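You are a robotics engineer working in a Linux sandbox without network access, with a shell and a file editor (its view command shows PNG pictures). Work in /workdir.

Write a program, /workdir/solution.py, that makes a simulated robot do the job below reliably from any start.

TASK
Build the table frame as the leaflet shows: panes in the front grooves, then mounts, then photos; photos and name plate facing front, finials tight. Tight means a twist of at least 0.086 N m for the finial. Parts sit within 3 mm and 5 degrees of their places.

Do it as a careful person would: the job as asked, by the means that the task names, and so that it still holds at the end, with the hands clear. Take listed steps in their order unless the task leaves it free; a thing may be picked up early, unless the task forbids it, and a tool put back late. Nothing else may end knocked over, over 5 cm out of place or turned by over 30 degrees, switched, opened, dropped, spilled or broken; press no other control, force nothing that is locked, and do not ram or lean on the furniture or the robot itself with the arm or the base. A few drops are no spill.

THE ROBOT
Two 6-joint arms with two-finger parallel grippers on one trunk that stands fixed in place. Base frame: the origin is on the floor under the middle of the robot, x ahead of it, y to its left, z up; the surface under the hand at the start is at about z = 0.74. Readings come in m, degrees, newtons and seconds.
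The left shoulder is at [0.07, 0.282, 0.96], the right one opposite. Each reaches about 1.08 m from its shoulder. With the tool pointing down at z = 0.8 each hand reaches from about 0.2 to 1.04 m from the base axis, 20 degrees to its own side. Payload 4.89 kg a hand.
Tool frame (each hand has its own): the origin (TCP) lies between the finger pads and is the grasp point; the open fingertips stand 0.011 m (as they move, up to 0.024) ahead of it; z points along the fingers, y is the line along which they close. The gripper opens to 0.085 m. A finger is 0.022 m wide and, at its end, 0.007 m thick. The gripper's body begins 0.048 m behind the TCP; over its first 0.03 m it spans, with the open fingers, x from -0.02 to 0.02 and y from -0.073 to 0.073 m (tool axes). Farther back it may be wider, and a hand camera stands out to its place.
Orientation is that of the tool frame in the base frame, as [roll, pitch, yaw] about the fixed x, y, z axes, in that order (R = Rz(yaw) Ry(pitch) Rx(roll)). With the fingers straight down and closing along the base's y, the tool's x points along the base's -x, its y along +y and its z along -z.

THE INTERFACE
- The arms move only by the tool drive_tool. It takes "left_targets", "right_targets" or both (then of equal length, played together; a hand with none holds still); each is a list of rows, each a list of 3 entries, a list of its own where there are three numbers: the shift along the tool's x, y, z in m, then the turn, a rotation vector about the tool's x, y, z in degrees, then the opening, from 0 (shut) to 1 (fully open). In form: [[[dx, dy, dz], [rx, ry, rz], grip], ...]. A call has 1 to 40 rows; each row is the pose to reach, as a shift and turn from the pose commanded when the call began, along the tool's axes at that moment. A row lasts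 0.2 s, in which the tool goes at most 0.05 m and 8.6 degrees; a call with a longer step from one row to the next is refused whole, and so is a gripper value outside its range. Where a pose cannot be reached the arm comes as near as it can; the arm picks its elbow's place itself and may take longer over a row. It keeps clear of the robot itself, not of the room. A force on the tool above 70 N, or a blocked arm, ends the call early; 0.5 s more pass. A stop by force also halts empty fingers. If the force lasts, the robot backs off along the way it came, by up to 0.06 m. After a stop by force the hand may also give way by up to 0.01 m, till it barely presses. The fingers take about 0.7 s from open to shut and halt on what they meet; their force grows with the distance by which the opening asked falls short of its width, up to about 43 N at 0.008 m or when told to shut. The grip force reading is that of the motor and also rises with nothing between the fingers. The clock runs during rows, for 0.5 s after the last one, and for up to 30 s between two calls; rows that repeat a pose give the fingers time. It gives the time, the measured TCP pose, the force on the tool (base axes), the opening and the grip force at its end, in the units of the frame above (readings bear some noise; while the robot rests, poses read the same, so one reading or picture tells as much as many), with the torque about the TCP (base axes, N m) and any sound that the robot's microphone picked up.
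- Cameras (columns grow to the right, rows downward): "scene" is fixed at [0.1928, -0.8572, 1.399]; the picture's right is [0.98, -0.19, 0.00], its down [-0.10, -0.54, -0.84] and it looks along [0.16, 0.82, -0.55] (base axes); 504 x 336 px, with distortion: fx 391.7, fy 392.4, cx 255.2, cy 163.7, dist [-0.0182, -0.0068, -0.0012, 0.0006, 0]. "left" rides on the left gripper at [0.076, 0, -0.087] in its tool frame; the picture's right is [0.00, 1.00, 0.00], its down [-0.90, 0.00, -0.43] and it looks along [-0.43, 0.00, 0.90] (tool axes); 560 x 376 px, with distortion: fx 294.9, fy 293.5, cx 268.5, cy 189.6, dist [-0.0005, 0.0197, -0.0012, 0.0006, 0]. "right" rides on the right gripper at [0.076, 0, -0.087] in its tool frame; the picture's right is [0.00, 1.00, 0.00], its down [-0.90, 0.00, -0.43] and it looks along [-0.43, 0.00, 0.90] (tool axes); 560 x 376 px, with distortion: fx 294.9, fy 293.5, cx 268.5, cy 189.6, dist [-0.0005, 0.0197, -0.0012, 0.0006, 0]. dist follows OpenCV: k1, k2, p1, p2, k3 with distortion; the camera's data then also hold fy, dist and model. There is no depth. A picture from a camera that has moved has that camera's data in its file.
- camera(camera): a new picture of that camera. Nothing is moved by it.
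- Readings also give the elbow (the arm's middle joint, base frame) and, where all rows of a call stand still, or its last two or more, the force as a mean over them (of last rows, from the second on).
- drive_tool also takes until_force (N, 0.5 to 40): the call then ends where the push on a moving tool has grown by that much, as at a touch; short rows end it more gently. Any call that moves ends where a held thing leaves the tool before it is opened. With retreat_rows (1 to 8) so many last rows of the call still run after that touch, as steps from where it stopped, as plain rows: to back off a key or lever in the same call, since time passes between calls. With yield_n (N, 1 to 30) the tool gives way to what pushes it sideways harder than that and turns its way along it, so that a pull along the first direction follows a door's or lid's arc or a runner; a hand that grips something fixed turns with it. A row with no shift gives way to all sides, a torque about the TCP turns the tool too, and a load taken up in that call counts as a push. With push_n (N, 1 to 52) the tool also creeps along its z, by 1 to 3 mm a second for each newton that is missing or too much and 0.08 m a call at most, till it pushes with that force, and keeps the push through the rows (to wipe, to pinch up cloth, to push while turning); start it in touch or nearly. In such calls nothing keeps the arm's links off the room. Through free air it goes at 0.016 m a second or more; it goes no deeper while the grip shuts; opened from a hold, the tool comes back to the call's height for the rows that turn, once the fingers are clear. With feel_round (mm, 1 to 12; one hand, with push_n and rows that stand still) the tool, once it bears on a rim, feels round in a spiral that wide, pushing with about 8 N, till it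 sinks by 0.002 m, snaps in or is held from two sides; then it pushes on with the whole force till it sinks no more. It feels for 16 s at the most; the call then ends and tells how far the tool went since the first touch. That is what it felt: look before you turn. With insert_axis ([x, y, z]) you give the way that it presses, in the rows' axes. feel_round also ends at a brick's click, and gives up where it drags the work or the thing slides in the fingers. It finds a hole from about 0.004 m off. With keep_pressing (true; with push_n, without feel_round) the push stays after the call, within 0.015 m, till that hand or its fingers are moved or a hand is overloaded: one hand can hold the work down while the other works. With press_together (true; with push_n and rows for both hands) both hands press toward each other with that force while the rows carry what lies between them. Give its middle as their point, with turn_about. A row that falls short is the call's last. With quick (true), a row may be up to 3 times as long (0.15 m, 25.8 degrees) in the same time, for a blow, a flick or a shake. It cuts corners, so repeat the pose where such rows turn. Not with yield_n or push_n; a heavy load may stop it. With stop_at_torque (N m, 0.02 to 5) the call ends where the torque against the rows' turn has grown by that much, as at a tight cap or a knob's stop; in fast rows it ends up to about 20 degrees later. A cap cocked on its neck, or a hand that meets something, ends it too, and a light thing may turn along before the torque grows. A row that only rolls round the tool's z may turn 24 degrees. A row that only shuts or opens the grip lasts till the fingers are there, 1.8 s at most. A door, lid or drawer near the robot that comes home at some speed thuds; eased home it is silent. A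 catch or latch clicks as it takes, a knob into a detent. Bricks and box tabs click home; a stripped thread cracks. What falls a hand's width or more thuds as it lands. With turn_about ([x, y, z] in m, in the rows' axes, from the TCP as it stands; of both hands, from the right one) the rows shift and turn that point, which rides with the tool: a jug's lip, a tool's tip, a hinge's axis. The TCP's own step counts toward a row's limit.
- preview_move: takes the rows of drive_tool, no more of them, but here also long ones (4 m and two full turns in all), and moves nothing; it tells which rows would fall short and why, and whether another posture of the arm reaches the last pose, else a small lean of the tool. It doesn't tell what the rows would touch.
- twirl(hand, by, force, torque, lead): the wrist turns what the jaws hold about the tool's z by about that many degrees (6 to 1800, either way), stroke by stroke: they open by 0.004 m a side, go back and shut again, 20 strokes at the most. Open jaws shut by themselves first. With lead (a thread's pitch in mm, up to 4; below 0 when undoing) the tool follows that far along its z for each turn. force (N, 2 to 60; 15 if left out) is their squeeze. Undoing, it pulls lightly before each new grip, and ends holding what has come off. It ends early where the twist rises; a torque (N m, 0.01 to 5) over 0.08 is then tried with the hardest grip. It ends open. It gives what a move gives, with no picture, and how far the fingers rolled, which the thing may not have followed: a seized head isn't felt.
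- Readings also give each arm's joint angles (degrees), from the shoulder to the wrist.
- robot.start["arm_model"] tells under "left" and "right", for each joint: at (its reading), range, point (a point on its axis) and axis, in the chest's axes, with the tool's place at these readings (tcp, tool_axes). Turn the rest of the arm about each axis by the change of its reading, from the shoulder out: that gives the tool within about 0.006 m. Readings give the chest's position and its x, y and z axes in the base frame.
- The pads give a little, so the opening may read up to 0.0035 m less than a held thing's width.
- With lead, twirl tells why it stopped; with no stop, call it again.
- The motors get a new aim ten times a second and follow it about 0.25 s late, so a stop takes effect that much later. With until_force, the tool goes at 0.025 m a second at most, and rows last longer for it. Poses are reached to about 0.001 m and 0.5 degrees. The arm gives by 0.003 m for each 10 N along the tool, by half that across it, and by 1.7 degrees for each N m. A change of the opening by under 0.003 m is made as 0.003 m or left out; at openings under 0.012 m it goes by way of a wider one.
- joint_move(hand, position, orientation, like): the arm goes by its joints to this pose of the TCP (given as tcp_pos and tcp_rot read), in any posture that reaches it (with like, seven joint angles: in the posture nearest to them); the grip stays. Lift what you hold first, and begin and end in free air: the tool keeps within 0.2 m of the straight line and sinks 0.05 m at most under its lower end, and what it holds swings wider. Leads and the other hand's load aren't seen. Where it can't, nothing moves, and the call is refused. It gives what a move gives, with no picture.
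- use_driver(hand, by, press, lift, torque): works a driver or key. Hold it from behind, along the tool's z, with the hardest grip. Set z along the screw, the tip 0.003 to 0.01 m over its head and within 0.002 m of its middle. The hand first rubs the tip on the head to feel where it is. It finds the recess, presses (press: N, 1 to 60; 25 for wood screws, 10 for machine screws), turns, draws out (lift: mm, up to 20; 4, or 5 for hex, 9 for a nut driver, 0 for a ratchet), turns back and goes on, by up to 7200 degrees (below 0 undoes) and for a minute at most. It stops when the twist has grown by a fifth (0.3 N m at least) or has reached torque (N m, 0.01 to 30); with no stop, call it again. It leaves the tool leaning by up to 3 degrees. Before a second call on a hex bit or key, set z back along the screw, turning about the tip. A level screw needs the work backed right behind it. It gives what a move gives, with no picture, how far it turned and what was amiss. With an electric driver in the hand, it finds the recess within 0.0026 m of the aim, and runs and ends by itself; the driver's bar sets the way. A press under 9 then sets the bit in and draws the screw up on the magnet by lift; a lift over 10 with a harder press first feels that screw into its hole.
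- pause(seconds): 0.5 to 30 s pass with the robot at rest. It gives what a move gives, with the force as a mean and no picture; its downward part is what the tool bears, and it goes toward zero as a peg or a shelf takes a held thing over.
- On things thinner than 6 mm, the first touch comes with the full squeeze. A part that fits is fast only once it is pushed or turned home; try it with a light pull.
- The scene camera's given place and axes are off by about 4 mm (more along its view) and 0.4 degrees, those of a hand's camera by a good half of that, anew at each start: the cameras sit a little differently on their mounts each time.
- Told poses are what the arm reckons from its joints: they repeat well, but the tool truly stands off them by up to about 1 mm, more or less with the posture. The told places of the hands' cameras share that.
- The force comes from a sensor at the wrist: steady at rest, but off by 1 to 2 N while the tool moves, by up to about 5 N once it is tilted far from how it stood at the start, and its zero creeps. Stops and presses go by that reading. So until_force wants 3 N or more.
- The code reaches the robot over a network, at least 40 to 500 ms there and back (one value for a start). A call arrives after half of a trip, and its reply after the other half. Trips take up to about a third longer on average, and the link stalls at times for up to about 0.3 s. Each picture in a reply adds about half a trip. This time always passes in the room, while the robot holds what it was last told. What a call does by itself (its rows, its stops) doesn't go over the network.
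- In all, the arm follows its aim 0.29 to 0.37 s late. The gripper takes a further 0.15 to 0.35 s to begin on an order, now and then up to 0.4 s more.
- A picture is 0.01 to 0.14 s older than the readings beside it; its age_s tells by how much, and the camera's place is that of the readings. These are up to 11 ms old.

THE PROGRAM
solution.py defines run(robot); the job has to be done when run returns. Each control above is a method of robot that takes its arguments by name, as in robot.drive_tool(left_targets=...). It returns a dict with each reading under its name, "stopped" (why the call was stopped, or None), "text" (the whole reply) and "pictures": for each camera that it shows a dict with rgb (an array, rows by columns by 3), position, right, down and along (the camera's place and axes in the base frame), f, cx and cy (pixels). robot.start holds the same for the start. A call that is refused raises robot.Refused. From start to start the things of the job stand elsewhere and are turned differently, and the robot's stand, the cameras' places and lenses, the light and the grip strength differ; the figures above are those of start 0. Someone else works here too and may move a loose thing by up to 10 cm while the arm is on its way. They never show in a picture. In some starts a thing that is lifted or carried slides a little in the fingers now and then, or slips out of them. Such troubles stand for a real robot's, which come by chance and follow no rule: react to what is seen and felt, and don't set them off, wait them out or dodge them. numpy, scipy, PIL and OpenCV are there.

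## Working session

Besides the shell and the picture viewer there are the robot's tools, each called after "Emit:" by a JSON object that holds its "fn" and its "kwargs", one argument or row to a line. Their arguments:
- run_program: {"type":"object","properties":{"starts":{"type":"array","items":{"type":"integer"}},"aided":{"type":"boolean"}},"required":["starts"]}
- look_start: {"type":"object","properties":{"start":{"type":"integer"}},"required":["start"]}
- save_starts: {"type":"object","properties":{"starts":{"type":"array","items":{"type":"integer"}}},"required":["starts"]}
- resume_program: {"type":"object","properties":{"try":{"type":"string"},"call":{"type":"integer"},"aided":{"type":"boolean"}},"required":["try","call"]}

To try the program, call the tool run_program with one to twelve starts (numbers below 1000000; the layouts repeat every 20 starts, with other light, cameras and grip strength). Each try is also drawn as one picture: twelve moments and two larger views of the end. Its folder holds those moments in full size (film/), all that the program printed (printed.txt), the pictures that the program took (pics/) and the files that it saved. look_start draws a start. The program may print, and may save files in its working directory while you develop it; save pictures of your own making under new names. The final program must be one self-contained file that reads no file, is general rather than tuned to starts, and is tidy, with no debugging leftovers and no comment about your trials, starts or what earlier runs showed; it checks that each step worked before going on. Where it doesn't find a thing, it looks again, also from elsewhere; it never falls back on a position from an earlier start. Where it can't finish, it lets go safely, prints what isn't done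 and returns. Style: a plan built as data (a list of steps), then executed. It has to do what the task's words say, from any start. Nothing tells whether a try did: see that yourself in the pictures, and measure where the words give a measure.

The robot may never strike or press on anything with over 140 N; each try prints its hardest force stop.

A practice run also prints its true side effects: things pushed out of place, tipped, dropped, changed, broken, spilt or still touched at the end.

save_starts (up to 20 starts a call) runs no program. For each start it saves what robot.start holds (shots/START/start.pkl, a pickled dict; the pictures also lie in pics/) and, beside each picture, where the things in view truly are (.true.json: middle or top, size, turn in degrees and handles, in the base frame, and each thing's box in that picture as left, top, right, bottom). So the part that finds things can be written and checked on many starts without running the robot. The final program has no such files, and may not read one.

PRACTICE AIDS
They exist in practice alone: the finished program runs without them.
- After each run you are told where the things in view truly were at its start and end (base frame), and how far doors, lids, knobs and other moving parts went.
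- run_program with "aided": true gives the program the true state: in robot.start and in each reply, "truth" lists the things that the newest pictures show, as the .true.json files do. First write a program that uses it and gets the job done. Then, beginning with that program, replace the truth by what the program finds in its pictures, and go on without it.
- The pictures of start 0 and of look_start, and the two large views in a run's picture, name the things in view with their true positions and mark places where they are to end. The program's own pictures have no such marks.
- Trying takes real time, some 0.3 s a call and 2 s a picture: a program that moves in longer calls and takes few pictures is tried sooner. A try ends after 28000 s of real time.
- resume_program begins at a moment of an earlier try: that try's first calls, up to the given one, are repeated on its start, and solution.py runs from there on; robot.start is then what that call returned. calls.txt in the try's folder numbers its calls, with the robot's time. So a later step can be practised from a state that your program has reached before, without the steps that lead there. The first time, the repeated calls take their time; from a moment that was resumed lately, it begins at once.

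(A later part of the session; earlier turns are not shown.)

```bash
cd /workdir && cat src/c_arm.py
```

```text
# ---------------------------------------------------------------- the arms

SHOULDER = mm(60, 420, 960)
UPPER_ARM, FOREARM, WRIST_OFFSET, WRIST_LINK, HAND_LENGTH, LINK_RADIUS = mm(425, 392, 130, 100, 242, 62)
TWIST_LIMIT, CROSSING_LIMIT = 168, 250 * MM

Posture = namedtuple("Posture", "links twist span in_reach")


class Trouble(Exception):
    """A step did not work out."""


class Missing(Exception):
    """A part cannot be found or reached, so trying again is of no use."""


def pointing(yaw=0.0, lean=0.0):
    """Fingers down, the camera looking along yaw; lean tips the fingers forward, away from the camera."""
    return turn(EZ, yaw) @ np.diag([-1.0, 1.0, -1.0]) @ turn(EY, -lean)


def backed(hand, distance):
    """The hand drawn back along its fingers by so many millimetres."""
    return hand @ Pose(mm(0, 0, -distance))


class Arm:
    """One arm and its load: held is the load's pose in the hand, drift the arm's own error where it is now."""

    def __init__(self, cell, name):
        self.cell, self.name = cell, name
        self.side = 1 if name == "left" else -1
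        self.mount = Body("mount", None, Pose())
        self.aim = self.tool
        self.opening = FULL_OPENING
        self.load, self.held, self.drift, self.least_width = None, None, Pose(), 0.0

    def reading(self, key):
        return np.array(self.cell.readings[f"{self.name}_{key}"], float)

    @property
    def other(self):
        return self.cell.arms[-self.side]

    @property
    def tool(self):
        angles = self.reading("tcp_rot")
        return Pose(self.reading("tcp_pos"), Rotation.from_euler("xyz", angles, degrees=True).as_matrix())

    @property
    def width(self):
        return float(self.reading("gripper_width")) / MM

    @property
    def gripper(self):
        return Body("gripper", gripper_shape(self.width), self.tool)

    def hand_for(self, pose):
        """The pose of the hand that puts its load at this pose."""
        return self.drift.inverse() @ pose @ self.held.inverse()

    @property
    def load_pose(self):
        return self.drift @ self.tool @ self.held

    def azimuth(self, wrist):
        """The direction of the arm's plane with the wrist at this place."""
        x, y = wrist[0] - SHOULDER[0], wrist[1] - SHOULDER[1] * self.side
        return (np.arctan2(y, x) + self.side * np.arcsin(min(WRIST_OFFSET / np.hypot(x, y), 1))) / DEG

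    def posture(self, hand):
        """Points along the forearm and wrist, and the angle of the last joint, at this pose of the hand."""
        wrist = hand.p - HAND_LENGTH * hand.R[:, 2]
        normal = turn(EZ, self.azimuth(wrist))[:, 1]
        outward = unit(np.cross(hand.R[:, 2], normal))
        bend = wrist - WRIST_LINK * outward
        end, shoulder = bend + self.side * WRIST_OFFSET * normal, SHOULDER * (1, self.side, 1)
        span = np.linalg.norm(end - shoulder)
        along = (UPPER_ARM ** 2 - FOREARM ** 2 + span ** 2) / (2 * span)
        up = np.sqrt(max(UPPER_ARM ** 2 - along ** 2, 0))
        elbow = shoulder + (along * (end - shoulder) + up * np.cross(end - shoulder, normal)) / span
        chain = [(elbow + end) / 2, end, bend, wrist, (wrist + hand.p) / 2]
        twist = np.arctan2(-outward @ hand.R[:, 1], -outward @ hand.R[:, 0]) / DEG
        in_reach = (0.16 < span < 0.8 and abs(twist) < TWIST_LIMIT and abs(hand.R[:, 2] @ normal) < 0.93
                    and max(-self.side * point[1] for point in (wrist, hand.p)) < CROSSING_LIMIT)
        return Posture(np.linspace(chain[:-1], chain[1:], 4).reshape(-1, 3), twist, span, in_reach)

    def drawn_in(self, hand):
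        """The pose, moved toward the shoulder as far as the arm's length needs."""
        inward = unit((SHOULDER * (1, self.side, 1) - hand.p) * (1, 1, 0))
        poses = (hand.shifted(inward * distance * MM) for distance in range(0, 300, 10))
        return next((pose for pose in poses if self.posture(pose).span < 0.8), hand)

    def room(self, hand, opening, obstacles, floor):
        """How far (mm) hand and arm stay from the obstacles and the floor's level; below 0 if out of reach."""
        shape, (links, _, _, in_reach) = hand_shape(opening), self.posture(hand)
        middles, halves = shape.blocks.mean(axis=1), np.ptp(shape.blocks, axis=1) / 2
        lowest = min((hand(middles)[:, 2] - halves @ np.abs(hand.R[2])).min(), links[:, 2].min() - LINK_RADIUS)
        if lowest < floor or not in_reach:
            return -1.0
        close = obstacles.data[obstacles.query_ball_point(hand(mm(20, 0, -55)), 0.125)]
        by_links = obstacles.query(links, distance_upper_bound=0.1)[0].min() - LINK_RADIUS
        return min(shape.distance(hand.inverse()(close)), lowest - floor, by_links) / MM

    def call(self, control, **arguments):
        reply = self.cell.readings = getattr(self.cell.robot, control)(**arguments)
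        if self.load and self.opening == 0 and self.width < self.least_width:
            part = self.load
            self.cell.lose(part, self.load_pose)
            raise Trouble(f"the {part.name} slipped out of the fingers")
        return reply

    def rows(self, poses):
        steps = [self.aim.step_to(pose) for pose in poses]
        return {f"{self.name}_targets": [[s[:3].tolist(), (s[3:] / DEG).tolist(), self.opening / FULL_OPENING]
                                         for s in steps]}

    def drive(self, poses, **options):
        """Run through these poses, one a row. Returns why it stopped early, or None."""
        for first in range(0, len(poses), 40):
            batch = poses[first:first + 40]
            reply = self.call("drive_tool", **self.rows(batch), **options)
            if reply["stopped"] or "out of reach" in reply["text"]:
                self.aim = self.tool
                return reply["stopped"] or "out of reach"
            self.aim = batch[-1]
        return None

    def move(self, *targets, step=40, **options):
        """Straight lines through the targets, at most step millimetres a row."""
        poses, last = [], self.aim
        for target in targets:
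            change = last.step_to(target)
            rows = int(max(np.linalg.norm(change[:3]) / (step * MM), np.linalg.norm(change[3:]) / (8 * DEG))) + 1
            poses += [last.nudged(change * (i + 1) / rows) for i in range(rows)]
            last = target
        return self.drive(poses + [last], **options)

    def shift(self, x=0.0, y=0.0, z=0.0, **options):
        return self.move(self.aim.shifted(mm(x, y, z)), **options)

    def grip(self, opening):
        self.opening = opening
        return self.drive([self.aim] * 2)

    def route(self, target, height):
        """Up to the height, across and down. Wide turns are made fingers down, so the wrist stays off its stop."""
        ends = [self.tool, target]
        top = max(height, *(pose.p[2] for pose in ends))
        first, last = (Pose([*pose.p[:2], top], pose.R) for pose in ends)
        twists = [self.posture(pose).twist for pose in (first, last)]
        stations = int(max(np.ptp(twists), np.linalg.norm(first.step_to(last)[3:]) / DEG) / 110)
        ways = [first] if top - ends[0].p[2] > 2 * MM else []
        for *place, twist in np.linspace([*first.p, twists[0]], [*last.p, twists[1]], stations + 2)[1:-1]:
            ways.append(Pose(place, pointing(self.azimuth(place) + twist)))
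        ways += [last] if top - target.p[2] > 2 * MM else []
        return [self.drawn_in(pose) for pose in ways] + [target]

    def go(self, target, height=0.0):
        """Move in free air."""
        self.aim = self.tool
        stopped = self.move(*self.route(target, height))
        if self.tool.near(target, 25, 5) and not self.tool.near(target, 3, 1.5):
            self.aim = self.tool
            stopped = self.move(target)
        if not self.tool.near(target, 5, 2):
            raise Trouble(f"the {self.name} arm did not get where it was sent ({stopped or 'it fell short'})")

    def look(self):
        data = self.cell.robot.camera(camera=self.name)["pictures"][self.name]
        picture = Picture(data, self.mount, [self.gripper, self.other.gripper])
        picture.told.p = self.tool.p + picture.told.R @ CAMERA.R.T @ CAMERA.p
        return picture
```

```bash
cd /workdir && cat src/d_find.py
```

```text
# ---------------------------------------------------------------- finding things

def level_grid(x_range, y_range, z, spacing):
    xs, ys = (np.arange(low, high, spacing * MM) for low, high in (x_range, y_range))
    return np.stack(np.broadcast_arrays(xs[:, None], ys[None, :], z), axis=-1)


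def tint(colours, first, second):
    """By what share of the brightness one colour channel (0 red, 1 green, 2 blue) exceeds another."""
    return (colours[..., first] - colours[..., second]) / (colours.sum(axis=-1) + 10)


def find_board(pictures, width, length, z, others=()):
    """The pose at which a dark red board of this size (mm), with its top near z, stands out best."""
    spacing, rim = 2, 12
    points = level_grid((0.1, 0.9), (-0.6, 0.6), z, spacing)
    total, views = np.zeros(points.shape[:2], np.float32), np.zeros(points.shape[:2], np.float32)
    for picture in pictures:
        seen = picture.sees(points.reshape(-1, 3), others).reshape(views.shape)
        total += seen * np.clip(tint(picture.colours(points), 0, 1), 0, 0.1)
        views += seen
    red = np.where(views > 0, total / np.maximum(views, 1), 0.05).astype(np.float32)
    reach = round((length / 2 + 2 * rim) / spacing)
    offsets = np.stack(np.mgrid[-reach:reach + 1, -reach:reach + 1], axis=-1) * spacing
    best = (-1, None)
    for yaw in np.arange(-45, 45.1, 1.5):
        beyond = (np.abs(offsets @ turn(EZ, yaw)[:2, :2]) - (width / 2, length / 2)).max(axis=-1)
        inside, ring = beyond < 0, (beyond > 0) & (beyond < rim)
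        score = cv2.filter2D(red, -1, (inside / inside.sum() - ring / ring.sum()).astype(np.float32))
        if score.max() > best[0]:
            best = score.max(), Pose(points[np.unravel_index(score.argmax(), score.shape)], turn(EZ, yaw))
    return best[1] if best[0] > 0.03 else None


def calibrate(bodies, pictures):
    """Fit the camera mounts to the open fingers in the pictures and to the bodies, seen from several sides."""
    free = {body: spread([3, 3, 3 if body.name == "base" else 0.7], [0.001, 0.001, 1]) for body in bodies}
    for picture in pictures:
        picture.slack.pose = Pose()
        free.update({picture.mount: spread(3, 0.4), picture.slack: spread(0.4, 0.04)})
    views, fingers = [], []
    for i, picture in enumerate({picture.mount: picture for picture in pictures}.values()):
        aside = Pose((0, 10 * i, 10))
        view, pads = copy.copy(picture), Body("pads", open_pads_shape(), aside)
        view.told, view.screens, view.slack = aside @ CAMERA, [], Body("slack", None, Pose())
        search(pads, [view], grid(x=(6, 0.5), y=(6, 0.5), z=(7, 1)))
        view.mount.pose = view.mount.pose.shifted(CAMERA.R.T @ (aside.p - pads.pose.p))
        pads.pose, free[pads] = aside, spread(0.15, [0.001, 0.001, 0.3])
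        views.append(view)
        fingers.append(pads)
    search(bodies[0], pictures, grid(x=(6, 1.5), y=(6, 1.5), z=(9, 3), yaw=(1, 0.5)), blur=1.5)
    reaches = (3.5, 2.5, 1.8, 1.2, 0.9, 0.8) if len(bodies) == 1 else (1.2, 0.9, 0.8)
    return fit(pictures + views, bodies + fingers, free, reaches=reaches)[bodies[0]]


def scan(shape, pictures, spots, R, blur=1.6):
    """For each of the spots, how clearly the shape's edges show if it stands there."""
    points = spots.reshape(-1, 1, 3) + shape.points @ R.T
    return edge_scores(pictures, points, shape.tangents @ R.T, blur).reshape(spots.shape[:-1])


def peaks(score, spots, apart, least):
    """The spots of the local maxima above least, best first; apart is their least distance in cells."""
    found = (score == ndimage.maximum_filter(score, 2 * np.array(apart) + 1)) & (score > least)
    return spots[found][np.argsort(-score[found])]


def refine(body, pictures, others=(), reach=4, yaw=6):
    """Settle an upright thing on its edges nearby. Returns the share of them that was found."""
    search(body, pictures, grid(x=(reach, 1), y=(reach, 1), yaw=(yaw, yaw / 4)), others, blur=1.3)
    search(body, pictures, grid(x=(2, 0.4), y=(1.5, 0.75), yaw=(0.4 * yaw, yaw / 10)), others, blur=0.8)
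    return fit(pictures, [body], {body: spread([2, 2, 0.2], [0.01, 0.01, 2])}, others, reaches=(1.2, 0.9, 0.8))[body]


def colour_at(pictures, body, points):
    """The median colour of these points of a body (mm, its own axes) over all views of them."""
    world = body.pose(np.array(points, float) * MM)
    seen = np.vstack([picture.colours(world)[picture.sees(world, [body])] for picture in pictures])
    return np.median(seen, axis=0) if len(seen) else np.ones(3)


def is_brass(colours):
    return (tint(colours, 1, 2) > 0.17) & (tint(colours, 0, 1) < 0.17)


def lacks_brass(pictures, part):
    """Whether this is meant to be the plate but has the wrong colour; its empty holder shows much the same edges."""
    face = [(x, y, z) for x in (-1, 1) for y in range(-30, 31, 6) for z in (12, 26)]
    return part.name == "name plate" and tint(colour_at(pictures, part, face), 1, 2) < 0.11


def sheet_kind(pictures, sheet):
    """Which sheet this is, by its top edge and by what its front shows; a mount shows nothing of its own."""
    across = (-30, -24, -18, -12, 12, 18, 24, 30)
    edge, sky, ground = (colour_at(pictures, sheet, [(x, y, z) for y in across for z in heights])
                         for x, heights in ((0, [SHEET_HEIGHT]), (-1.5, [118, 122]), (-1.5, [25, 40, 55])))
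    tests = {"boat photo": tint(sky, 2, 0) > 0.15,
             "sunset photo": tint(sky, 0, 1) > 0.17,
             "pane": tint(edge, 1, 0) > 0.04,
             "hill photo": min(tint(ground, 1, 0), tint(ground, 1, 2)) > 0.075}
    return next((kind for kind, passed in tests.items() if passed), "mount")


def find_sheets(pictures, spots, R):
    found = []
    score = scan(outline_shape(1.4, SHEET_WIDTH / 2, 25, SHEET_HEIGHT), pictures, spots, R)
    for spot in peaks(score, spots, (8, 20), 0.3)[:12]:
        sheet = Body("sheet", photo_shape(), Pose(spot, R))
        refine(sheet, pictures)
        sheet = Part(sheet_kind(pictures, sheet), sheet.pose)
        found.append((refine(sheet, pictures, reach=2, yaw=3), sheet))
    return [(share, sheet) for share, sheet in found if share > (0.52 if sheet.name == "mount" else 0.4)]


def find_posts(pictures, spots, R):
    found = []
    score = scan(outline_shape(POST_DEPTH / 2, 10, 35, TENON + POST_HEIGHT), pictures, spots, R)
    for spot in peaks(score, spots, (8, 8), 0.3)[:6]:
        post = Body("post", post_shape(True), Pose(spot + mm(0, 0, TENON), R))
        refine(post, pictures)
        post.shape = Shape()
        if not is_brass(colour_at(pictures, post, [(0, 0, POST_HEIGHT + z) for z in (6, 10, 14)])):
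            continue
        right, web, left = (colour_at(pictures, post, [(x * GROOVE_PITCH, y, POST_HEIGHT) for x in (-1, 1)]).sum()
                            for y in (-7.5, 0, 7.5))
        kind = "double post" if max(left, right) < 0.72 * web else "end post"
        facing = turn(EZ, 180 if kind == "end post" and left < right else 0)
        post = Part(kind, post.pose @ Pose(R=facing))
        found.append((refine(post, pictures), post))
    return found


def find_rail(pictures, level, others):
    pose = find_board(pictures, RAIL_WIDTH, RAIL_LENGTH, level + RAIL_HEIGHT * MM, others)
    if pose is None:
        return []
    rail = Part("rail", pose.shifted(mm(0, 0, -RAIL_HEIGHT)))
    search(rail, pictures, grid(x=(4, 1), y=(14, 1), yaw=(1.5, 0.5)), others, blur=1.5)
    share = refine(rail, pictures, others, yaw=2)
    return [(share, rail)] if share > 0.5 else []


def find_plate(pictures, spots, R):
    found = []
    score = scan(outline_shape(1, PLATE_WIDTH / 2, 15, PLATE_HEIGHT), pictures, spots, R, blur=1.2)
    for spot in peaks(score, spots, (8, 14), 0.2)[:8]:
        plate = Part("name plate", Pose(spot, R))
        share = refine(plate, pictures)
        if share > 0.5 and not lacks_brass(pictures, plate):
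            found.append((share, plate))
    return found


def settle_finial(pictures, spot):
    """A finial on the level of this spot: on its foot, on its head, or lying in whichever direction fits best."""
    poses = [Pose(spot + mm(0, 0, FINIAL_WAIST)), Pose(spot + mm(0, 0, FINIAL_HEIGHT - FINIAL_WAIST), turn(EY, 180))]
    poses += [Pose(spot + mm(0, 0, FINIAL_WIDTH / 2), turn(EZ, yaw) @ turn(EY, 90)) for yaw in range(0, 360, 20)]
    tried = []
    for pose in poses:
        finial = Part("finial", pose)
        shifts = grid(x=(7, 1), y=(7, 1))
        shifts[:, :3] = shifts[:, :3] @ pose.R
        tried.append((search(finial, pictures, shifts), finial))
    settled = []
    for _, finial in [*tried[:2], max(tried[2:], key=lambda pair: pair[0])]:
        lying = abs(finial.pose.R[2, 2]) < 0.5
        freedom = spread([0.3, 2, 2], [10, 0.01, 0.01]) if lying else spread([2, 2, 0.3], 0.01)
        settled.append((fit(pictures, [finial], {finial: freedom}, reaches=(2, 1.5, 1.2, 0.9, 0.8))[finial], finial))
    return max(settled, key=lambda pair: pair[0])


def find_finials(pictures, spots, others=()):
    brass, views = np.zeros(spots.shape[:-1]), np.zeros(spots.shape[:-1])
    middles = spots + mm(0, 0, 13)
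    for picture in pictures:
        seen = picture.sees(middles.reshape(-1, 3), others).reshape(views.shape)
        brass += seen * is_brass(picture.colours(middles))
        views += seen
    score = ndimage.gaussian_filter(brass / np.maximum(views, 3), 2)
    found = [settle_finial(pictures, spot) for spot in peaks(score, spots, (5, 5), 0.66)[:8]]
    return distinct([(share, finial) for share, finial in found if share > 0.42])


def distinct(found):
    """Of finds at the same place, the best."""
    kept = []
    for share, part in sorted(found, key=lambda pair: -pair[0]):
        if all(np.linalg.norm((part.pose.p - other.pose.p)[:2]) > 15 * MM for _, other in kept):
            kept.append((share, part))
    return kept


# ---------------------------------------------------------------- finding a part that may lie in any way

def new_lines(pictures, earlier, low, high, known):
    """The edges between the corners low and high that neither the earlier pictures nor known bodies account for."""
    lines = space_lines(pictures)
    lines = lines[((lines > low) & (lines < high)).all(axis=(1, 2))]
    merits = line_scores(pictures, lines) - np.maximum(line_scores(earlier, lines), 0.15)
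    accounted = cKDTree(np.vstack([body.bulk for body in known]))
    kept, covered = [], np.full((1, 3), np.inf)
    for line in lines[np.argsort(-merits)[:(merits > 0.1).sum()]]:
        points = np.linspace(*line, int(np.linalg.norm(line[1] - line[0]) / (2 * MM)) + 2)
        new = (accounted.query(points)[0] > 3 * MM) & (cdist(points, covered).min(axis=1) > 2 * MM)
        if len(points) > 10 and new.mean() > 0.5:
            kept.append(line)
            covered = np.vstack([covered, points])
    return kept


def box_outline(size):
    half = size / MM / 2
    return Shape().box(half[0], half[1], -half[2], half[2], half.max() / 3)


def boxes_on_line(pictures, line, size):
    """Poses (with scores) of a box of this size (m; origin in its middle) that has one edge on the line.

    The box is first rolled about the line, by the edges parallel to it, and then slid along it."""
    length, found = np.linalg.norm(line[1] - line[0]), []
    outline = box_outline(size)
    for axis, (start, end) in itertools.product(np.flatnonzero(size > max(length - 6 * MM, 28 * MM)), (line, line[::-1])):
        own, along = np.eye(3)[axis], unit(end - start)
        corner = size * (1 - own) / 2
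        angles = np.arange(0, 2 * np.pi, min(1.2 * MM / np.linalg.norm(corner), 0.1))
        turns = Rotation.from_rotvec(np.outer(angles, along)).as_matrix() @ swing(own, along)
        parallel = outline.points[np.abs(outline.tangents[:, axis]) > 0.5] * (1 + own * (length / size[axis] - 1))
        score = edge_scores(pictures, (start + end) / 2 + (parallel + corner) @ turns.transpose(0, 2, 1), along, 1.2)
        slack = max(size[axis] - length, 0) / 2 + 3 * MM
        for R in peaks(score, turns, 3, 0.15)[:3]:
            spots = (start + end) / 2 + R @ corner + np.outer(np.arange(-slack, slack, 2 * MM), along)
            slid = scan(outline, pictures, spots, R, 1.2)
            found.append((slid.max(), Pose(spots[slid.argmax()], R)))
    return found


def likeness(pictures, part):
    """How well the pictures agree with the way round that a part is taken to lie: by its print, else by its edges."""
    if part.name.endswith("photo"):
        light, dark = ([(-1.5, y, z) for y in range(-36, 37, 8) for z in heights] for heights in ((95, 105, 115), (12, 22, 32)))
    elif part.name == "name plate":
        light, dark = ([(-1.1, y, z) for y in range(-28, 29) for z in heights] for heights in ((8.5, 25.5), (19, 21)))
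    else:
        return fit(pictures, [part], {part: spread(0.7, 0.5)}, reaches=(1.2, 0.8))[part]
    levels = []
    for points in (light, dark):
        world = part.pose(mm(*points))
        seen = np.vstack([picture.colours(world)[picture.sees(world, [part])] for picture in pictures])
        if len(seen) < 15:
            return 0.0
        levels.append(seen.mean() + 5)
    return np.log(levels[0] / levels[1])


def misfits(kind):
    """The searches for a part that may sit wrongly in its seat: too high or, the plate, leaning in its slot."""
    leaning = Pose(mm(0, 0, -SLOT_DEPTH / 2)).own_steps(grid(pitch=(SLOT_LEAN, SLOT_LEAN)))
    return [(grid(z=(24, 0.5)), 0.05)] + [(leaning, 0.03)] * (kind == "name plate")


def levelled(part, levels):
    """A thin part that seems to lie nearly flat on one of these levels does so; its tilt is hard to see."""
    thickness, middle = SIZES[part.name][0] * MM, part.middle
    for level in levels:
        if thickness < 4 * MM and np.abs(part.bulk[:, 2] - level - thickness / 2).max() < 5.5 * MM:
            part.pose = Pose(R=swing(part.pose.R[:, 0] * np.sign(part.pose.R[2, 0]), EZ) @ part.pose.R)
            part.pose = part.pose.shifted((*middle[:2], level + thickness / 2) - part.middle)
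    return part


def locate(kind, pictures, earlier, low, high, known):
    """A part of this kind that lies between the corners low and high and did not earlier, or None."""
    size, middle = mm(*SIZES[kind]), Pose(mm(0, 0, SIZES[kind][2] / 2))
    lines = new_lines(pictures, earlier, low, high, known)[:80]
    boxes = [box for line in lines for box in boxes_on_line(pictures, line, size)]
    outline, tried, found = box_outline(size), [], []
    for _, box in sorted(boxes, key=lambda pair: -pair[0]):
        too_low = box(outline.points)[:, 2].min() < low[2]
        taken = any(body.encloses(box.p) for body in known if isinstance(body, Part))
        if len(tried) == 12 or too_low or taken or any(np.linalg.norm(box.p - place) < 4 * MM for place in tried):
            continue
        tried.append(box.p)
        for way in ways_round(kind) if kind.endswith("post") else [Pose()]:
            part = Part(kind, box @ middle.inverse() @ way)
            share = fit(pictures, [part], {part: spread(3, 3)}, known, reaches=(2.5, 1.5, 1, 0.8))[part]
            points, tangents = (part.pose @ middle)(outline.points)[None], outline.tangents @ part.pose.R.T
            now, before = (edge_scores(views, points, tangents, 1.2)[0] for views in (pictures, earlier))
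            found += [] if lacks_brass(pictures, part) else [(share + now - before, part)]
    score, part = max(found, key=lambda pair: pair[0], default=(0, None))
    print("  locate", kind, len(lines), np.round(sorted(f[0] for f in found)[::-1][:6], 2), part and pp(part.pose))  #D
    return part if score > 0.95 else None
```

```bash
cd /workdir && cat src/e_cell.py src/f_handle.py
```

```text
# ---------------------------------------------------------------- the bench (mm from the middle of the base's top)

LOOKOUTS = [(0.40, 0.08), (0.30, 0.25), (0.52, 0.25)]
BASE_VIEWS = [(-60, 30, 280, 0, -10), (0, 130, 280, -90, 0), (-160, 120, 280, -35, 15)]
SIDE_VIEWS = [(-230, 250, 320, 10, 5), (-230, 400, 320, -10, 5), (-100, 420, 320, -20, 0),
              (10, 350, 320, 0, -5), (-100, 250, 320, 20, 0)]
FRONT_VIEWS = [(-130, 250, 280, -90, -5), (-230, 170, 270, -30, -5), (-190, 50, 280, 0, -20)]
ROUND_VIEWS = [(0, 0, 360, 0, -22), (-130, -100, 360, 20, -8), (-130, 100, 360, -30, -8), (10, 150, 360, -90, -5),
               (90, 60, 360, -90, -18), (70, -90, 360, -70, -28)]
SEARCH_PLACES = [(-100, 0), (-100, 300), (-100, -300), (60, 0), (60, 330), (60, -330)]
CLEAR = POST_HEIGHT + RAIL_HEIGHT + FINIAL_HEIGHT + 15
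MAT, TABLE, BACK_OF_MAT = -BASE_HEIGHT, -BASE_HEIGHT - 12, 150


class Cell:
    """The robot, the base of the frame, and the parts: loose ones, fallen ones not yet found, and those built in."""

    def __init__(self, robot):
        self.robot, self.readings = robot, robot.start
        self.arms = {1: Arm(self, "left"), -1: Arm(self, "right")}
        self.base, self.fixtures, self.first_pictures = None, [], []
        self.loose, self.fallen, self.built, self.failed_grips = [], [], {}, []

    def at(self, x=0.0, y=0.0, z=0.0, yaw=0.0):
        """A pose given in millimetres and degrees from the middle of the base's top."""
        return self.base.pose @ Pose(mm(x, y, z), turn(EZ, yaw))

    def hand_at(self, x, y, z, yaw=0.0, lean=0.0):
        return self.at(x, y, z) @ Pose(R=pointing(yaw, lean))

    def offset(self, pose):
        """Where a pose is from the middle of the base's top, in millimetres."""
        return self.base.pose.inverse()(pose.p) / MM

    def level(self, z):
        return self.base.pose.p[2] + z * MM

    def arm_for(self, pose):
        return self.arms[1 if self.offset(pose)[1] > 0 else -1]

    @property
    def laden(self):
        """The arm that holds something, or None."""
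        return next((arm for arm in self.arms.values() if arm.load), None)

    @property
    def frame(self):
        return [self.base, *self.built.values()]

    @property
    def known(self):
        return self.frame + self.fixtures + self.loose

    def obstacles(self, but=None):
        """Points on all that a hand has to keep off. What stands behind the mat counts as a wall."""
        wall = self.base.pose(np.mgrid[BACK_OF_MAT + 15:BACK_OF_MAT + 16, -500:501:12, MAT:130:12].reshape(3, -1).T * MM)
        return cKDTree(np.vstack([wall] + [body.bulk for body in self.known if body is not but]))

    def spots(self, x_range, y_range, spacing, z=MAT):
        return self.base.pose(level_grid(mm(*x_range), mm(*sorted(y_range)), z * MM, spacing))

    def viewing_hand(self, arm, x, y, z, yaw, lean):
        """The hand's pose for this place of the camera, given as for the left arm and mirrored for the right."""
        hand = self.hand_at(x, y * arm.side, z, yaw * arm.side, lean)
        return hand.shifted(-hand.R @ CAMERA.p)

    def view(self, arm, *viewpoint):
        arm.go(self.viewing_hand(arm, *viewpoint))
        return arm.look()

    def park(self, arm):
        home = Pose((0.42, 0.45 * arm.side, 1.122), pointing(-45 * arm.side))
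        if not arm.tool.near(home, 5, 5):
            arm.go(home)

    def tour(self, views, x=0.0, y=0.0):
        """The pictures of each arm from those of these views, counted from (x, y), that it can reach."""
        pictures = {side: [] for side in self.arms}
        for side, arm in self.arms.items():
            for dx, dy, *rest in views if y * side > -130 else []:
                viewpoint = x + dx, y * side + dy, *rest
                if arm.posture(self.viewing_hand(arm, *viewpoint)).in_reach:
                    self.park(arm.other)
                    arm.opening = FULL_OPENING
                    with contextlib.suppress(Trouble):
                        pictures[side].append(self.view(arm, *viewpoint))
        return pictures

    def find_base(self):
        """Look from one place after another, till what is seen has the base's shape from all round."""
        R = pointing(0, -20)
        for (x, y), arm in itertools.product(LOOKOUTS, self.arms.values()):
            arm.mount.pose, arm.other.mount.pose = Pose(), Pose()
            self.park(arm.other)
            arm.go(Pose((x, y * arm.side, 1.24) - R @ CAMERA.p, R))
            pose = find_board([arm.look()], 80, 360, 0.78)
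            if pose:
                self.base = Body("base", base_shape(), pose)
                pictures = self.tour(BASE_VIEWS + SIDE_VIEWS)
                self.first_pictures = pictures[1] + pictures[-1]
                if all(pictures.values()) and calibrate([self.base], self.first_pictures) > 0.6:
                    return pictures
        raise Missing("the base of the frame is nowhere to be seen")

    def side_parts(self, pictures):
        found = []
        for side in pictures:
            spots = self.spots((-200, BACK_OF_MAT), (170 * side, 470 * side), 2.5)
            for finder in (find_posts, find_sheets):
                found += finder(pictures[side], spots, self.base.pose.R)
        return found

    def front_parts(self, pictures):
        pictures = pictures[1] + pictures[-1]
        found = find_finials(pictures, self.spots((-280, -50), (-330, 330), 2), self.frame)
        if ("rail", 0) not in self.built:
            found += find_rail(pictures, self.level(MAT), self.frame)
        return found + find_plate(pictures, self.spots((-270, -50), (-120, 120), 2), self.base.pose.R)

    def note(self, found):
        """Take what was found in place of what was known of these kinds."""
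        kinds = {part.name for _, part in found}
        self.loose = [part for part in self.loose if part.name not in kinds] + [part for _, part in found]
        print("  found", [(p.name[:6], round(s, 2), *np.round(self.offset(p.pose)[:2]).astype(int).tolist(), int(p.pose.tilt)) for s, p in found])  #D

    def survey(self):
        """Find the base, fit the cameras to it, and find the parts and what they stand in."""
        pictures = self.find_base()
        self.note(self.side_parts({side: pictures[side][len(BASE_VIEWS):] for side in pictures}))
        calibrate([self.base] + self.loose, self.first_pictures)
        pictures = self.tour(FRONT_VIEWS)
        self.first_pictures += pictures[1] + pictures[-1]
        self.note(self.front_parts(pictures))
        self.fixtures = [Body("jig", jig_shape(), self.base.pose)]
        self.fixtures += [Body("holder", holder_shape(part.name), part.pose)
                          for part in self.loose if part.name not in ("rail", "finial")]

    def lose(self, part, pose):
        """Note that a part is out of hand and has to be found again; it was last at this pose."""
        for arm in self.arms.values():
            if arm.load is part:
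                arm.load = None
        self.loose = [other for other in self.loose if other is not part]
        part.pose = pose
        self.fallen.append(part)

    def seek(self, part, seat=None):
        """Look all round the place where a part was last. If found, it joins the loose parts; returns whether it was."""
        x, y, _ = self.offset(Pose(part.middle))
        pictures = self.tour(ROUND_VIEWS, np.clip(x, -100, 60), np.clip(y, -420, 420))
        pictures = pictures[1] + pictures[-1]
        print("  VIEWS", repr(part.name), [p.call for p in pictures])  #D
        fit(pictures, self.frame + self.loose, {picture.slack: spread(0.5, 0.05) for picture in pictures})
        found = self.find_upright(part, pictures, seat) or self.find_stray(part.name, pictures, x, y)
        if found:
            ways = [Pose()] if part.name.endswith(("post", "finial")) else ways_round(part.name)
            part.pose = min((found.pose @ way for way in ways), key=lambda pose: np.linalg.norm(part.pose.step_to(pose)[3:]))
            part.astray = not part.pose.near(part.home, 2.5, 3)
            print("  sought", part.name, self.offset(part.pose), pp(part.pose)[3:], part.astray)  #D
            self.loose.append(part)
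        return bool(found)

    def find_upright(self, part, pictures, seat):
        """The part, if it has fallen straight down: into its seat, or back to where it came from."""
        guesses = [(part.home, grid(x=(3, 1), y=(8, 1), pitch=(4, 0.5)))]
        if seat and np.linalg.norm((part.pose.p - seat.p)[:2]) < 30 * MM:
            guesses.insert(0, (seat, grid()))
        for guess, sideways in guesses:
            found = Part(part.name, guess)
            share = settle(found, pictures, spread(1, 1.5), self.known, [*misfits(part.name), (sideways, 0.05)])
            print("  guess", round(share, 2), st(guess.step_to(found.pose)))  #D
            if share > 0.6 and guess.step_to(found.pose)[2] > -2 * MM and not lacks_brass(pictures, found):
                return found
        return None

    def find_stray(self, kind, pictures, x, y):
        if kind != "finial":
            low, high = self.at(x - 250, y - 280, TABLE - 4).p, self.at(min(x + 250, 280), y + 280, 290).p
            part = locate(kind, pictures, self.first_pictures, low, high, self.known)
            return part and levelled(part, [self.level(z) for z in (MAT, TABLE, 0)])
        found = []
        for z in (MAT, TABLE, 0, POST_HEIGHT + RAIL_HEIGHT, POST_HEIGHT + STUD):
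            x_range = (-45, 45) if z >= 0 else (-260, BACK_OF_MAT)
            found += find_finials(pictures, self.spots(x_range, (y - 260, y + 260), 2, z), self.frame)
        known = np.array([body.pose.p for body in self.known])
        print("  finials", [(round(s, 2), *np.round(self.offset(p.pose)).astype(int).tolist(), int(p.pose.tilt)) for s, p in distinct(found)])  #D
        new = [finial for _, finial in distinct(found) if cdist(known, [finial.pose.p]).min() > 12 * MM]
        return min(new, key=lambda finial: np.linalg.norm(self.offset(finial.pose)[:2] - (x, y)), default=None)

    def nearest(self, kind, pose):
        """The loose part of this kind to use at a pose, one that is astray before all others.
        If none is known, it is looked for where such parts stand, and then all over the bench."""
        def at_hand():
            parts = [part for part in self.loose if part.name == kind]
            return min(parts, key=lambda part: (not part.astray, np.linalg.norm(part.pose.p - pose.p)), default=None)

        in_front = kind in ("rail", "finial", "name plate")
        finder, usual = (self.front_parts, FRONT_VIEWS) if in_front else (self.side_parts, SIDE_VIEWS)
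        for views in (usual, FRONT_VIEWS + SIDE_VIEWS):
            if not at_hand():
                self.note(finder(self.tour(views)))
        if at_hand() or any(self.seek(Part(kind, self.at(x, y, MAT))) for x, y in SEARCH_PLACES):
            return at_hand()
        raise Missing(f"no {kind} is to be seen")


# ---------------------------------------------------------------- taking parts

Grip = namedtuple("Grip", "hand opening width")
Grip.__doc__ = """The hand's pose in a part's axes, how far it opens for it and how wide the part is there (mm)."""


def usual_grip(kind, arm, facing=0):
    """The grip in which a part is built in; facing is the yaw of its seat."""
    R = pointing(-90 * arm.side - facing)
    if kind.endswith("post"):
        return Grip(Pose(mm(0, 0, POST_HEIGHT - 8), R), 38, POST_DEPTH)
    if kind == "rail":
        return Grip(Pose(mm(0, 0, 2 + fingertip(RAIL_WIDTH)), R), 36, RAIL_WIDTH)
    if kind == "finial":
        return Grip(Pose(mm(0, 0, 6 - FINIAL_WAIST + fingertip(FINIAL_WIDTH)), R), 34, FINIAL_WIDTH)
    if kind == "name plate":
        return Grip(backed(Pose(mm(0, 0, 16), pointing(0, 22)), fingertip(PLATE_WIDTH)), FULL_OPENING, PLATE_WIDTH)
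    depth = 24 if kind.endswith("photo") else 17
    return Grip(Pose(mm(0, 0, SHEET_HEIGHT + fingertip(3) - depth), R), 20, SIZES[kind][0])


def alike(kind):
    """The ways round in which a part is the same."""
    return ways_round(kind)[:{"mount": 4, "pane": 4, "rail": 4, "double post": 2}.get(kind, 1)]


def usual_grips(kind, arm, facing, ways):
    """The usual grip for each of these ways round, and those near it that will do as well."""
    usual, shifts = usual_grip(kind, arm, facing), [Pose()]
    if kind == "rail":
        shifts = [Pose(mm(0, y, 25 * np.sin(lean * DEG)), turn(EY, -lean)) for lean in (0, 4, 8) for y in (0, 15, -15)]
    elif kind == "name plate":
        shifts.append(Pose(mm(0, 0, 17), turn(EY, -SLOT_LEAN)) @ Pose(mm(0, 0, -16)))
    return [usual._replace(hand=way @ shift @ usual.hand) for shift in shifts for way in ways]


def inspect(cell, arm, part):
    """Look at a loose part closely from two sides, since it may have been moved."""
    cell.park(arm.other)
    arm.opening = FULL_OPENING
    x, y, _ = cell.offset(part.pose)
    top = cell.offset(Pose(part.pose(part.shape.points).max(axis=0)))[2]
    pictures = []
    for back, yaw in ((30, -45), (0, -90)):
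        hand = cell.hand_at(min(x - back, -110) if top < 20 else x - back, y, top + 75, yaw * arm.side)
        arm.go(hand, 0 if pictures else cell.level(CLEAR + 30))
        pictures.append(arm.look())
    before = part.pose  #D
    if part.name == "finial":
        share, seen = settle_finial(pictures, cell.at(x, y, MAT).p)
        part.pose = seen.pose
    else:
        share = refine(part, pictures, cell.frame, yaw=2 if part.name == "rail" else 6)
    print("  inspect", part.name, round(share, 2), cell.offset(part.pose), st(before.step_to(part.pose)))  #D
    if share < 0.45:
        cell.loose = [other for other in cell.loose if other.name != part.name]
        raise Trouble(f"the {part.name} is no longer where it was")
    part.home = part.pose


def roomy_grip(cell, arms, part, grips, enough=3.0):
    """The first of the grips, and the arm for it, with enough room (mm) on the way in; else the roomiest."""
    obstacles = cell.obstacles(but=part if part.name == "finial" else None)
    floor = min(cell.level(MAT), part.bulk[:, 2].min()) - 2 * MM
    most, best = 0.5, None
    for grip, arm in itertools.product(grips, arms):
        hand, room = part.pose @ grip.hand, enough
        if hand.R[2, 2] > -0.45 or any(hand.near(failed, 8, 12) for failed in cell.failed_grips):
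            continue
        for back, up in ((0, 0), (12, 0), (25, 0), (50, 0), (50, 30), (50, 60), (50, 100)):
            room = min(room, arm.room(backed(hand, back).shifted(mm(0, 0, up)), grip.opening, obstacles, floor))
            if room <= most:
                break
        else:
            most, best = room, (arm, grip)
            if room == enough:
                break
    if not best:
        raise Missing(f"the {part.name} lies where the fingers cannot get at it")
    print("  room", round(most, 1), best[0].name, pp(best[1].hand), best[1][1:], (part.pose @ best[1].hand).R[:, 2])  #D
    return best


def take(cell, arm, part, grip, height=0.0):
    """Come in along the fingers and grip the part; it then lies square between the pads."""
    hand, arm.opening = part.pose @ grip.hand, grip.opening
    arm.go(backed(hand, 50), height)
    stopped = arm.move(hand, step=10, until_force=8)
    if stopped and not arm.tool.near(hand, 3, 3):
        raise Trouble(f"the fingers met something on the way to the {part.name}")
    arm.grip(0)
    print("  take", part.name, round(arm.width, 1), st(hand.step_to(arm.tool)), arm.reading("ft_force"), arm.reading("grip_force"))  #D
    arm.least_width = 0.4 * grip.width
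    if arm.width < max(grip.width - 3.5, arm.least_width):
        raise Trouble(f"the fingers did not get hold of the {part.name}")
    held, pads = arm.tool.inverse() @ part.pose, Pose(mm(0, 0, fingertip(grip.width) - 8))
    across = np.abs(held.R[1]).argmax()
    held = pads @ Pose(R=swing(held.R[:, across] * np.sign(held.R[1, across]), EY)) @ pads.inverse() @ held
    gripped = grip.hand.p if grip.width == BORDER else mm(0, 0, SIZES[part.name][2] / 2)
    arm.load, arm.held, arm.drift = part, held.shifted(-EY * held(gripped)[1]), Pose()
    cell.loose = [other for other in cell.loose if other is not part]


def pick_up(cell, arms, part, grips):
    """Take a part by the first of these grips that has room, and lift it. Returns the arm."""
    arm, grip = roomy_grip(cell, arms, part, grips)
    cell.park(arm.other)
    hand = part.pose @ grip.hand
    try:
        take(cell, arm, part, grip, cell.level(CLEAR + 70) if part.astray else 0)
    except Trouble:
        cell.failed_grips += [hand] if part.astray or part.name == "finial" else []
        cell.lose(part, part.pose)
        raise
    if part.astray:
        arm.look(); cell.robot.camera(camera="scene"); print("  gripped", REC.n)  #D
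        arm.shift(z=80, step=5, until_force=25)
        arm.look(); print("  lifted", REC.n, arm.width, arm.reading("ft_force"), st(hand.step_to(arm.tool)))  #D
    else:
        arm.move(backed(arm.aim, 60) if part.name == "rail" else arm.aim.shifted(mm(0, 0, 40)), step=10)
    return arm


def fetch(cell, kind, seat):
    """Get a part of this kind into a hand, in its usual grip. Returns the arm."""
    facing = 180 * (seat.R[:, 0] @ cell.base.pose.R[:, 0] < 0)
    if cell.laden:
        return regrip(cell, cell.laden, facing)
    part = cell.nearest(kind, seat)
    arm = cell.arm_for(part.pose)
    if not part.astray:
        inspect(cell, arm, part)
        with contextlib.suppress(Missing):
            return pick_up(cell, [arm], part, usual_grips(kind, arm, facing, [Pose()]))
    part.astray = True
    for hand in (arm, arm.other):
        with contextlib.suppress(Missing):
            return regrip(cell, pick_up(cell, [hand], part, usual_grips(kind, hand, facing, alike(kind))), facing)
    grips = border_grips(part) + all_grips(kind, lying=True)
    if lies_flat(part):
        with contextlib.suppress(Missing):
            return regrip(cell, pick_up(cell, [arm, arm.other], part, grips), facing)
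        raise_sheet(cell, part)
    return regrip(cell, pick_up(cell, [arm, arm.other], part, grips), facing)


# ---------------------------------------------------------------- putting parts in

Fitting = namedtuple("Fitting", "above entry span play")
Fitting.__doc__ = """How a part goes in (mm): it is watched at the height above and engages at the height entry;
it does so up to span either side of its middle, and has to be steady within play along x and y."""
NUDGES = [(0, 0), (0, 0), (0.5, 0), (-0.5, 0), (0, 0.8), (0, -0.8), (1, 0), (-1, 0), (0, 0), (0, 0)]


def carry(cell, arm, pose):
    """Bring the load to this pose, passing over everything."""
    lowest = arm.load_pose(arm.load.shape.points)[:, 2].min()
    clear = 25 if arm.load.name == "name plate" else CLEAR
    arm.go(arm.hand_for(pose), arm.tool.p[2] + cell.level(clear) - lowest)


def both_views(cell, arm, viewpoint):
    """Pictures of both hands, set right by the edges of the frame."""
    arm.other.opening = FULL_OPENING
    pictures = [arm.look(), cell.view(arm.other, *viewpoint)]
    slacks = {picture.slack: spread(0.7, 0.08) for picture in pictures}
    fit(pictures, cell.frame, slacks, [arm.load] if arm.load else [], reaches=(2, 1.2, 0.9))
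    return pictures


def viewpoint_for(cell, arm, kind, seat):
    """From where the other hand's camera watches a part go into its seat."""
    special = {"rail": (-190, 200, 290, -45, 35), "name plate": (-120, 270, 150, -70, 35)}
    return special.get(kind, (-170, cell.offset(seat)[1] * arm.other.side + 150, 278, -40, 32))


def watch(cell, arm, viewpoint, unsure=False):
    """Measure with both cameras how the load sits in the hand; it may have slid along the pads."""
    part = arm.load
    part.pose = arm.load_pose
    pictures = both_views(cell, arm, viewpoint)
    arm.drift = pictures[0].drift
    part.pose = arm.load_pose
    if unsure:
        search(part, pictures, arm.held.own_steps(grid(x=(20, 2), z=(20, 2), pitch=(24, 1.5))), cell.frame, blur=1.6)
    own = np.abs(arm.held.R.T)
    freedom = np.concatenate([own @ mm(1, 0.3, 1), own @ (0.15, 0.4, 0.15) * DEG * (3 if unsure else 1)])
    in_hand = (arm.drift @ arm.tool).inverse() @ part.pose
    slides = in_hand.own_steps(grid(x=(8, 1), z=(10, 1), pitch=(0 if part.name == "finial" else 6, 0.5)))
    lengthways = (grid(y=(110, 1)), 0.03) if part.name == "rail" else (grid(z=(30, 1)), 0.08)
    share = settle(part, pictures, freedom, cell.frame, [(grid(z=(12, 0.5)), 0.02), (slides, 0.08), lengthways])
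    print("  watch", round(share, 2), st(arm.load_pose.step_to(part.pose)), round(arm.width, 1), REC.n)  #D
    if share < 0.42:
        raise Trouble(f"the {part.name} cannot be made out in the hand")
    arm.held = (arm.drift @ arm.tool).inverse() @ part.pose
    return pictures


def steady(arm, goal, fitting):
    """Bring the load over the goal. The arm's steps are coarser than the play, so it tries till one fits."""
    target = arm.hand_for(goal)
    stopped = arm.move(target, step=4, until_force=4)
    for count in range(10):
        error = goal.step_to(arm.load_pose)
        skew = abs(error[5]) * fitting.span
        if stopped or (np.abs(error[:2]) / MM + (skew, 0) < fitting.play).all():
            break
        target = target.shifted(-0.7 * goal.R @ (error[:3] * (1, 1, 0)))
        wiggle = turn(EZ, 1.5 * (-1) ** count * (skew > 0.6 * fitting.play[0]))
        arm.drive([target @ Pose(mm(0, 0, -6), wiggle)] * 2 + [target.shifted(mm(0, 0, 3)), target, target])
    print("  steady", count, bool(stopped), st(goal.step_to(arm.load_pose)))  #D
    return stopped


def feel_in(cell, arm, seat, fitting):
    """Lower the load from above its seat till it has engaged; where it misses, measure anew."""
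    carry(cell, arm, seat @ Pose(mm(0, 0, fitting.above)))
    for nudge in NUDGES:
        watch(cell, arm, viewpoint_for(cell, arm, arm.load.name, seat))
        arm.move(arm.hand_for(seat @ Pose(mm(*nudge, fitting.above))))
        stopped = (steady(arm, seat @ Pose(mm(*nudge, fitting.entry + 3)), fitting)
                   or arm.shift(z=-3 - min(7, fitting.entry - 2), step=1, until_force=4))
        print("  probe", nudge, bool(stopped), st(seat.step_to(arm.load_pose)), arm.reading("ft_force"))  #D
        if not stopped:
            return
        arm.shift(z=fitting.above - height_over(arm, seat), step=5)
    raise Trouble(f"the {arm.load.name} does not go in")


def height_over(arm, seat):
    return seat.step_to(arm.load_pose)[2] / MM


def lower(arm, seat, height=0.0, force=None):
    """Go on down to this height over the seat; with a force, till the load bears on its seat."""
    arm.shift(z=height + 2 * bool(force) - height_over(arm, seat), step=5, until_force=8)
    if force:
        arm.shift(z=-5 - force / 2, step=1, until_force=force)
    short = height_over(arm, seat) - height
    print("  lower", st(seat.step_to(arm.load_pose)), arm.reading("ft_force"))  #D
    if short > 7:
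        raise Trouble(f"the {arm.load.name} sticks {short:.0f} mm short of its place")


def release(cell, arm, opening, distance=60):
    """Let go and draw back. The part counts as fallen till it has been seen in its place."""
    part = arm.load
    cell.lose(part, arm.load_pose)
    arm.grip(opening)
    arm.move(backed(arm.aim, distance), step=15)
    return part


def confirm(cell, arm, part, seat):
    """See that the part sits at its seat."""
    arm.grip(FULL_OPENING)
    pictures = both_views(cell, arm, viewpoint_for(cell, arm, part.name, seat))
    part.pose = seat
    share = settle(part, pictures, spread(1, [0.5, 0.5, 1.5]), cell.frame, misfits(part.name))
    print("  confirm", part.name, round(share, 2), st(seat.step_to(part.pose)), REC.n, cell.readings["clock"])  #D
    if share < 0.5 or not part.pose.near(seat, 2.5, 4):
        raise Trouble(f"the {part.name} does not sit right")
    cell.fallen.remove(part)
    return part
```

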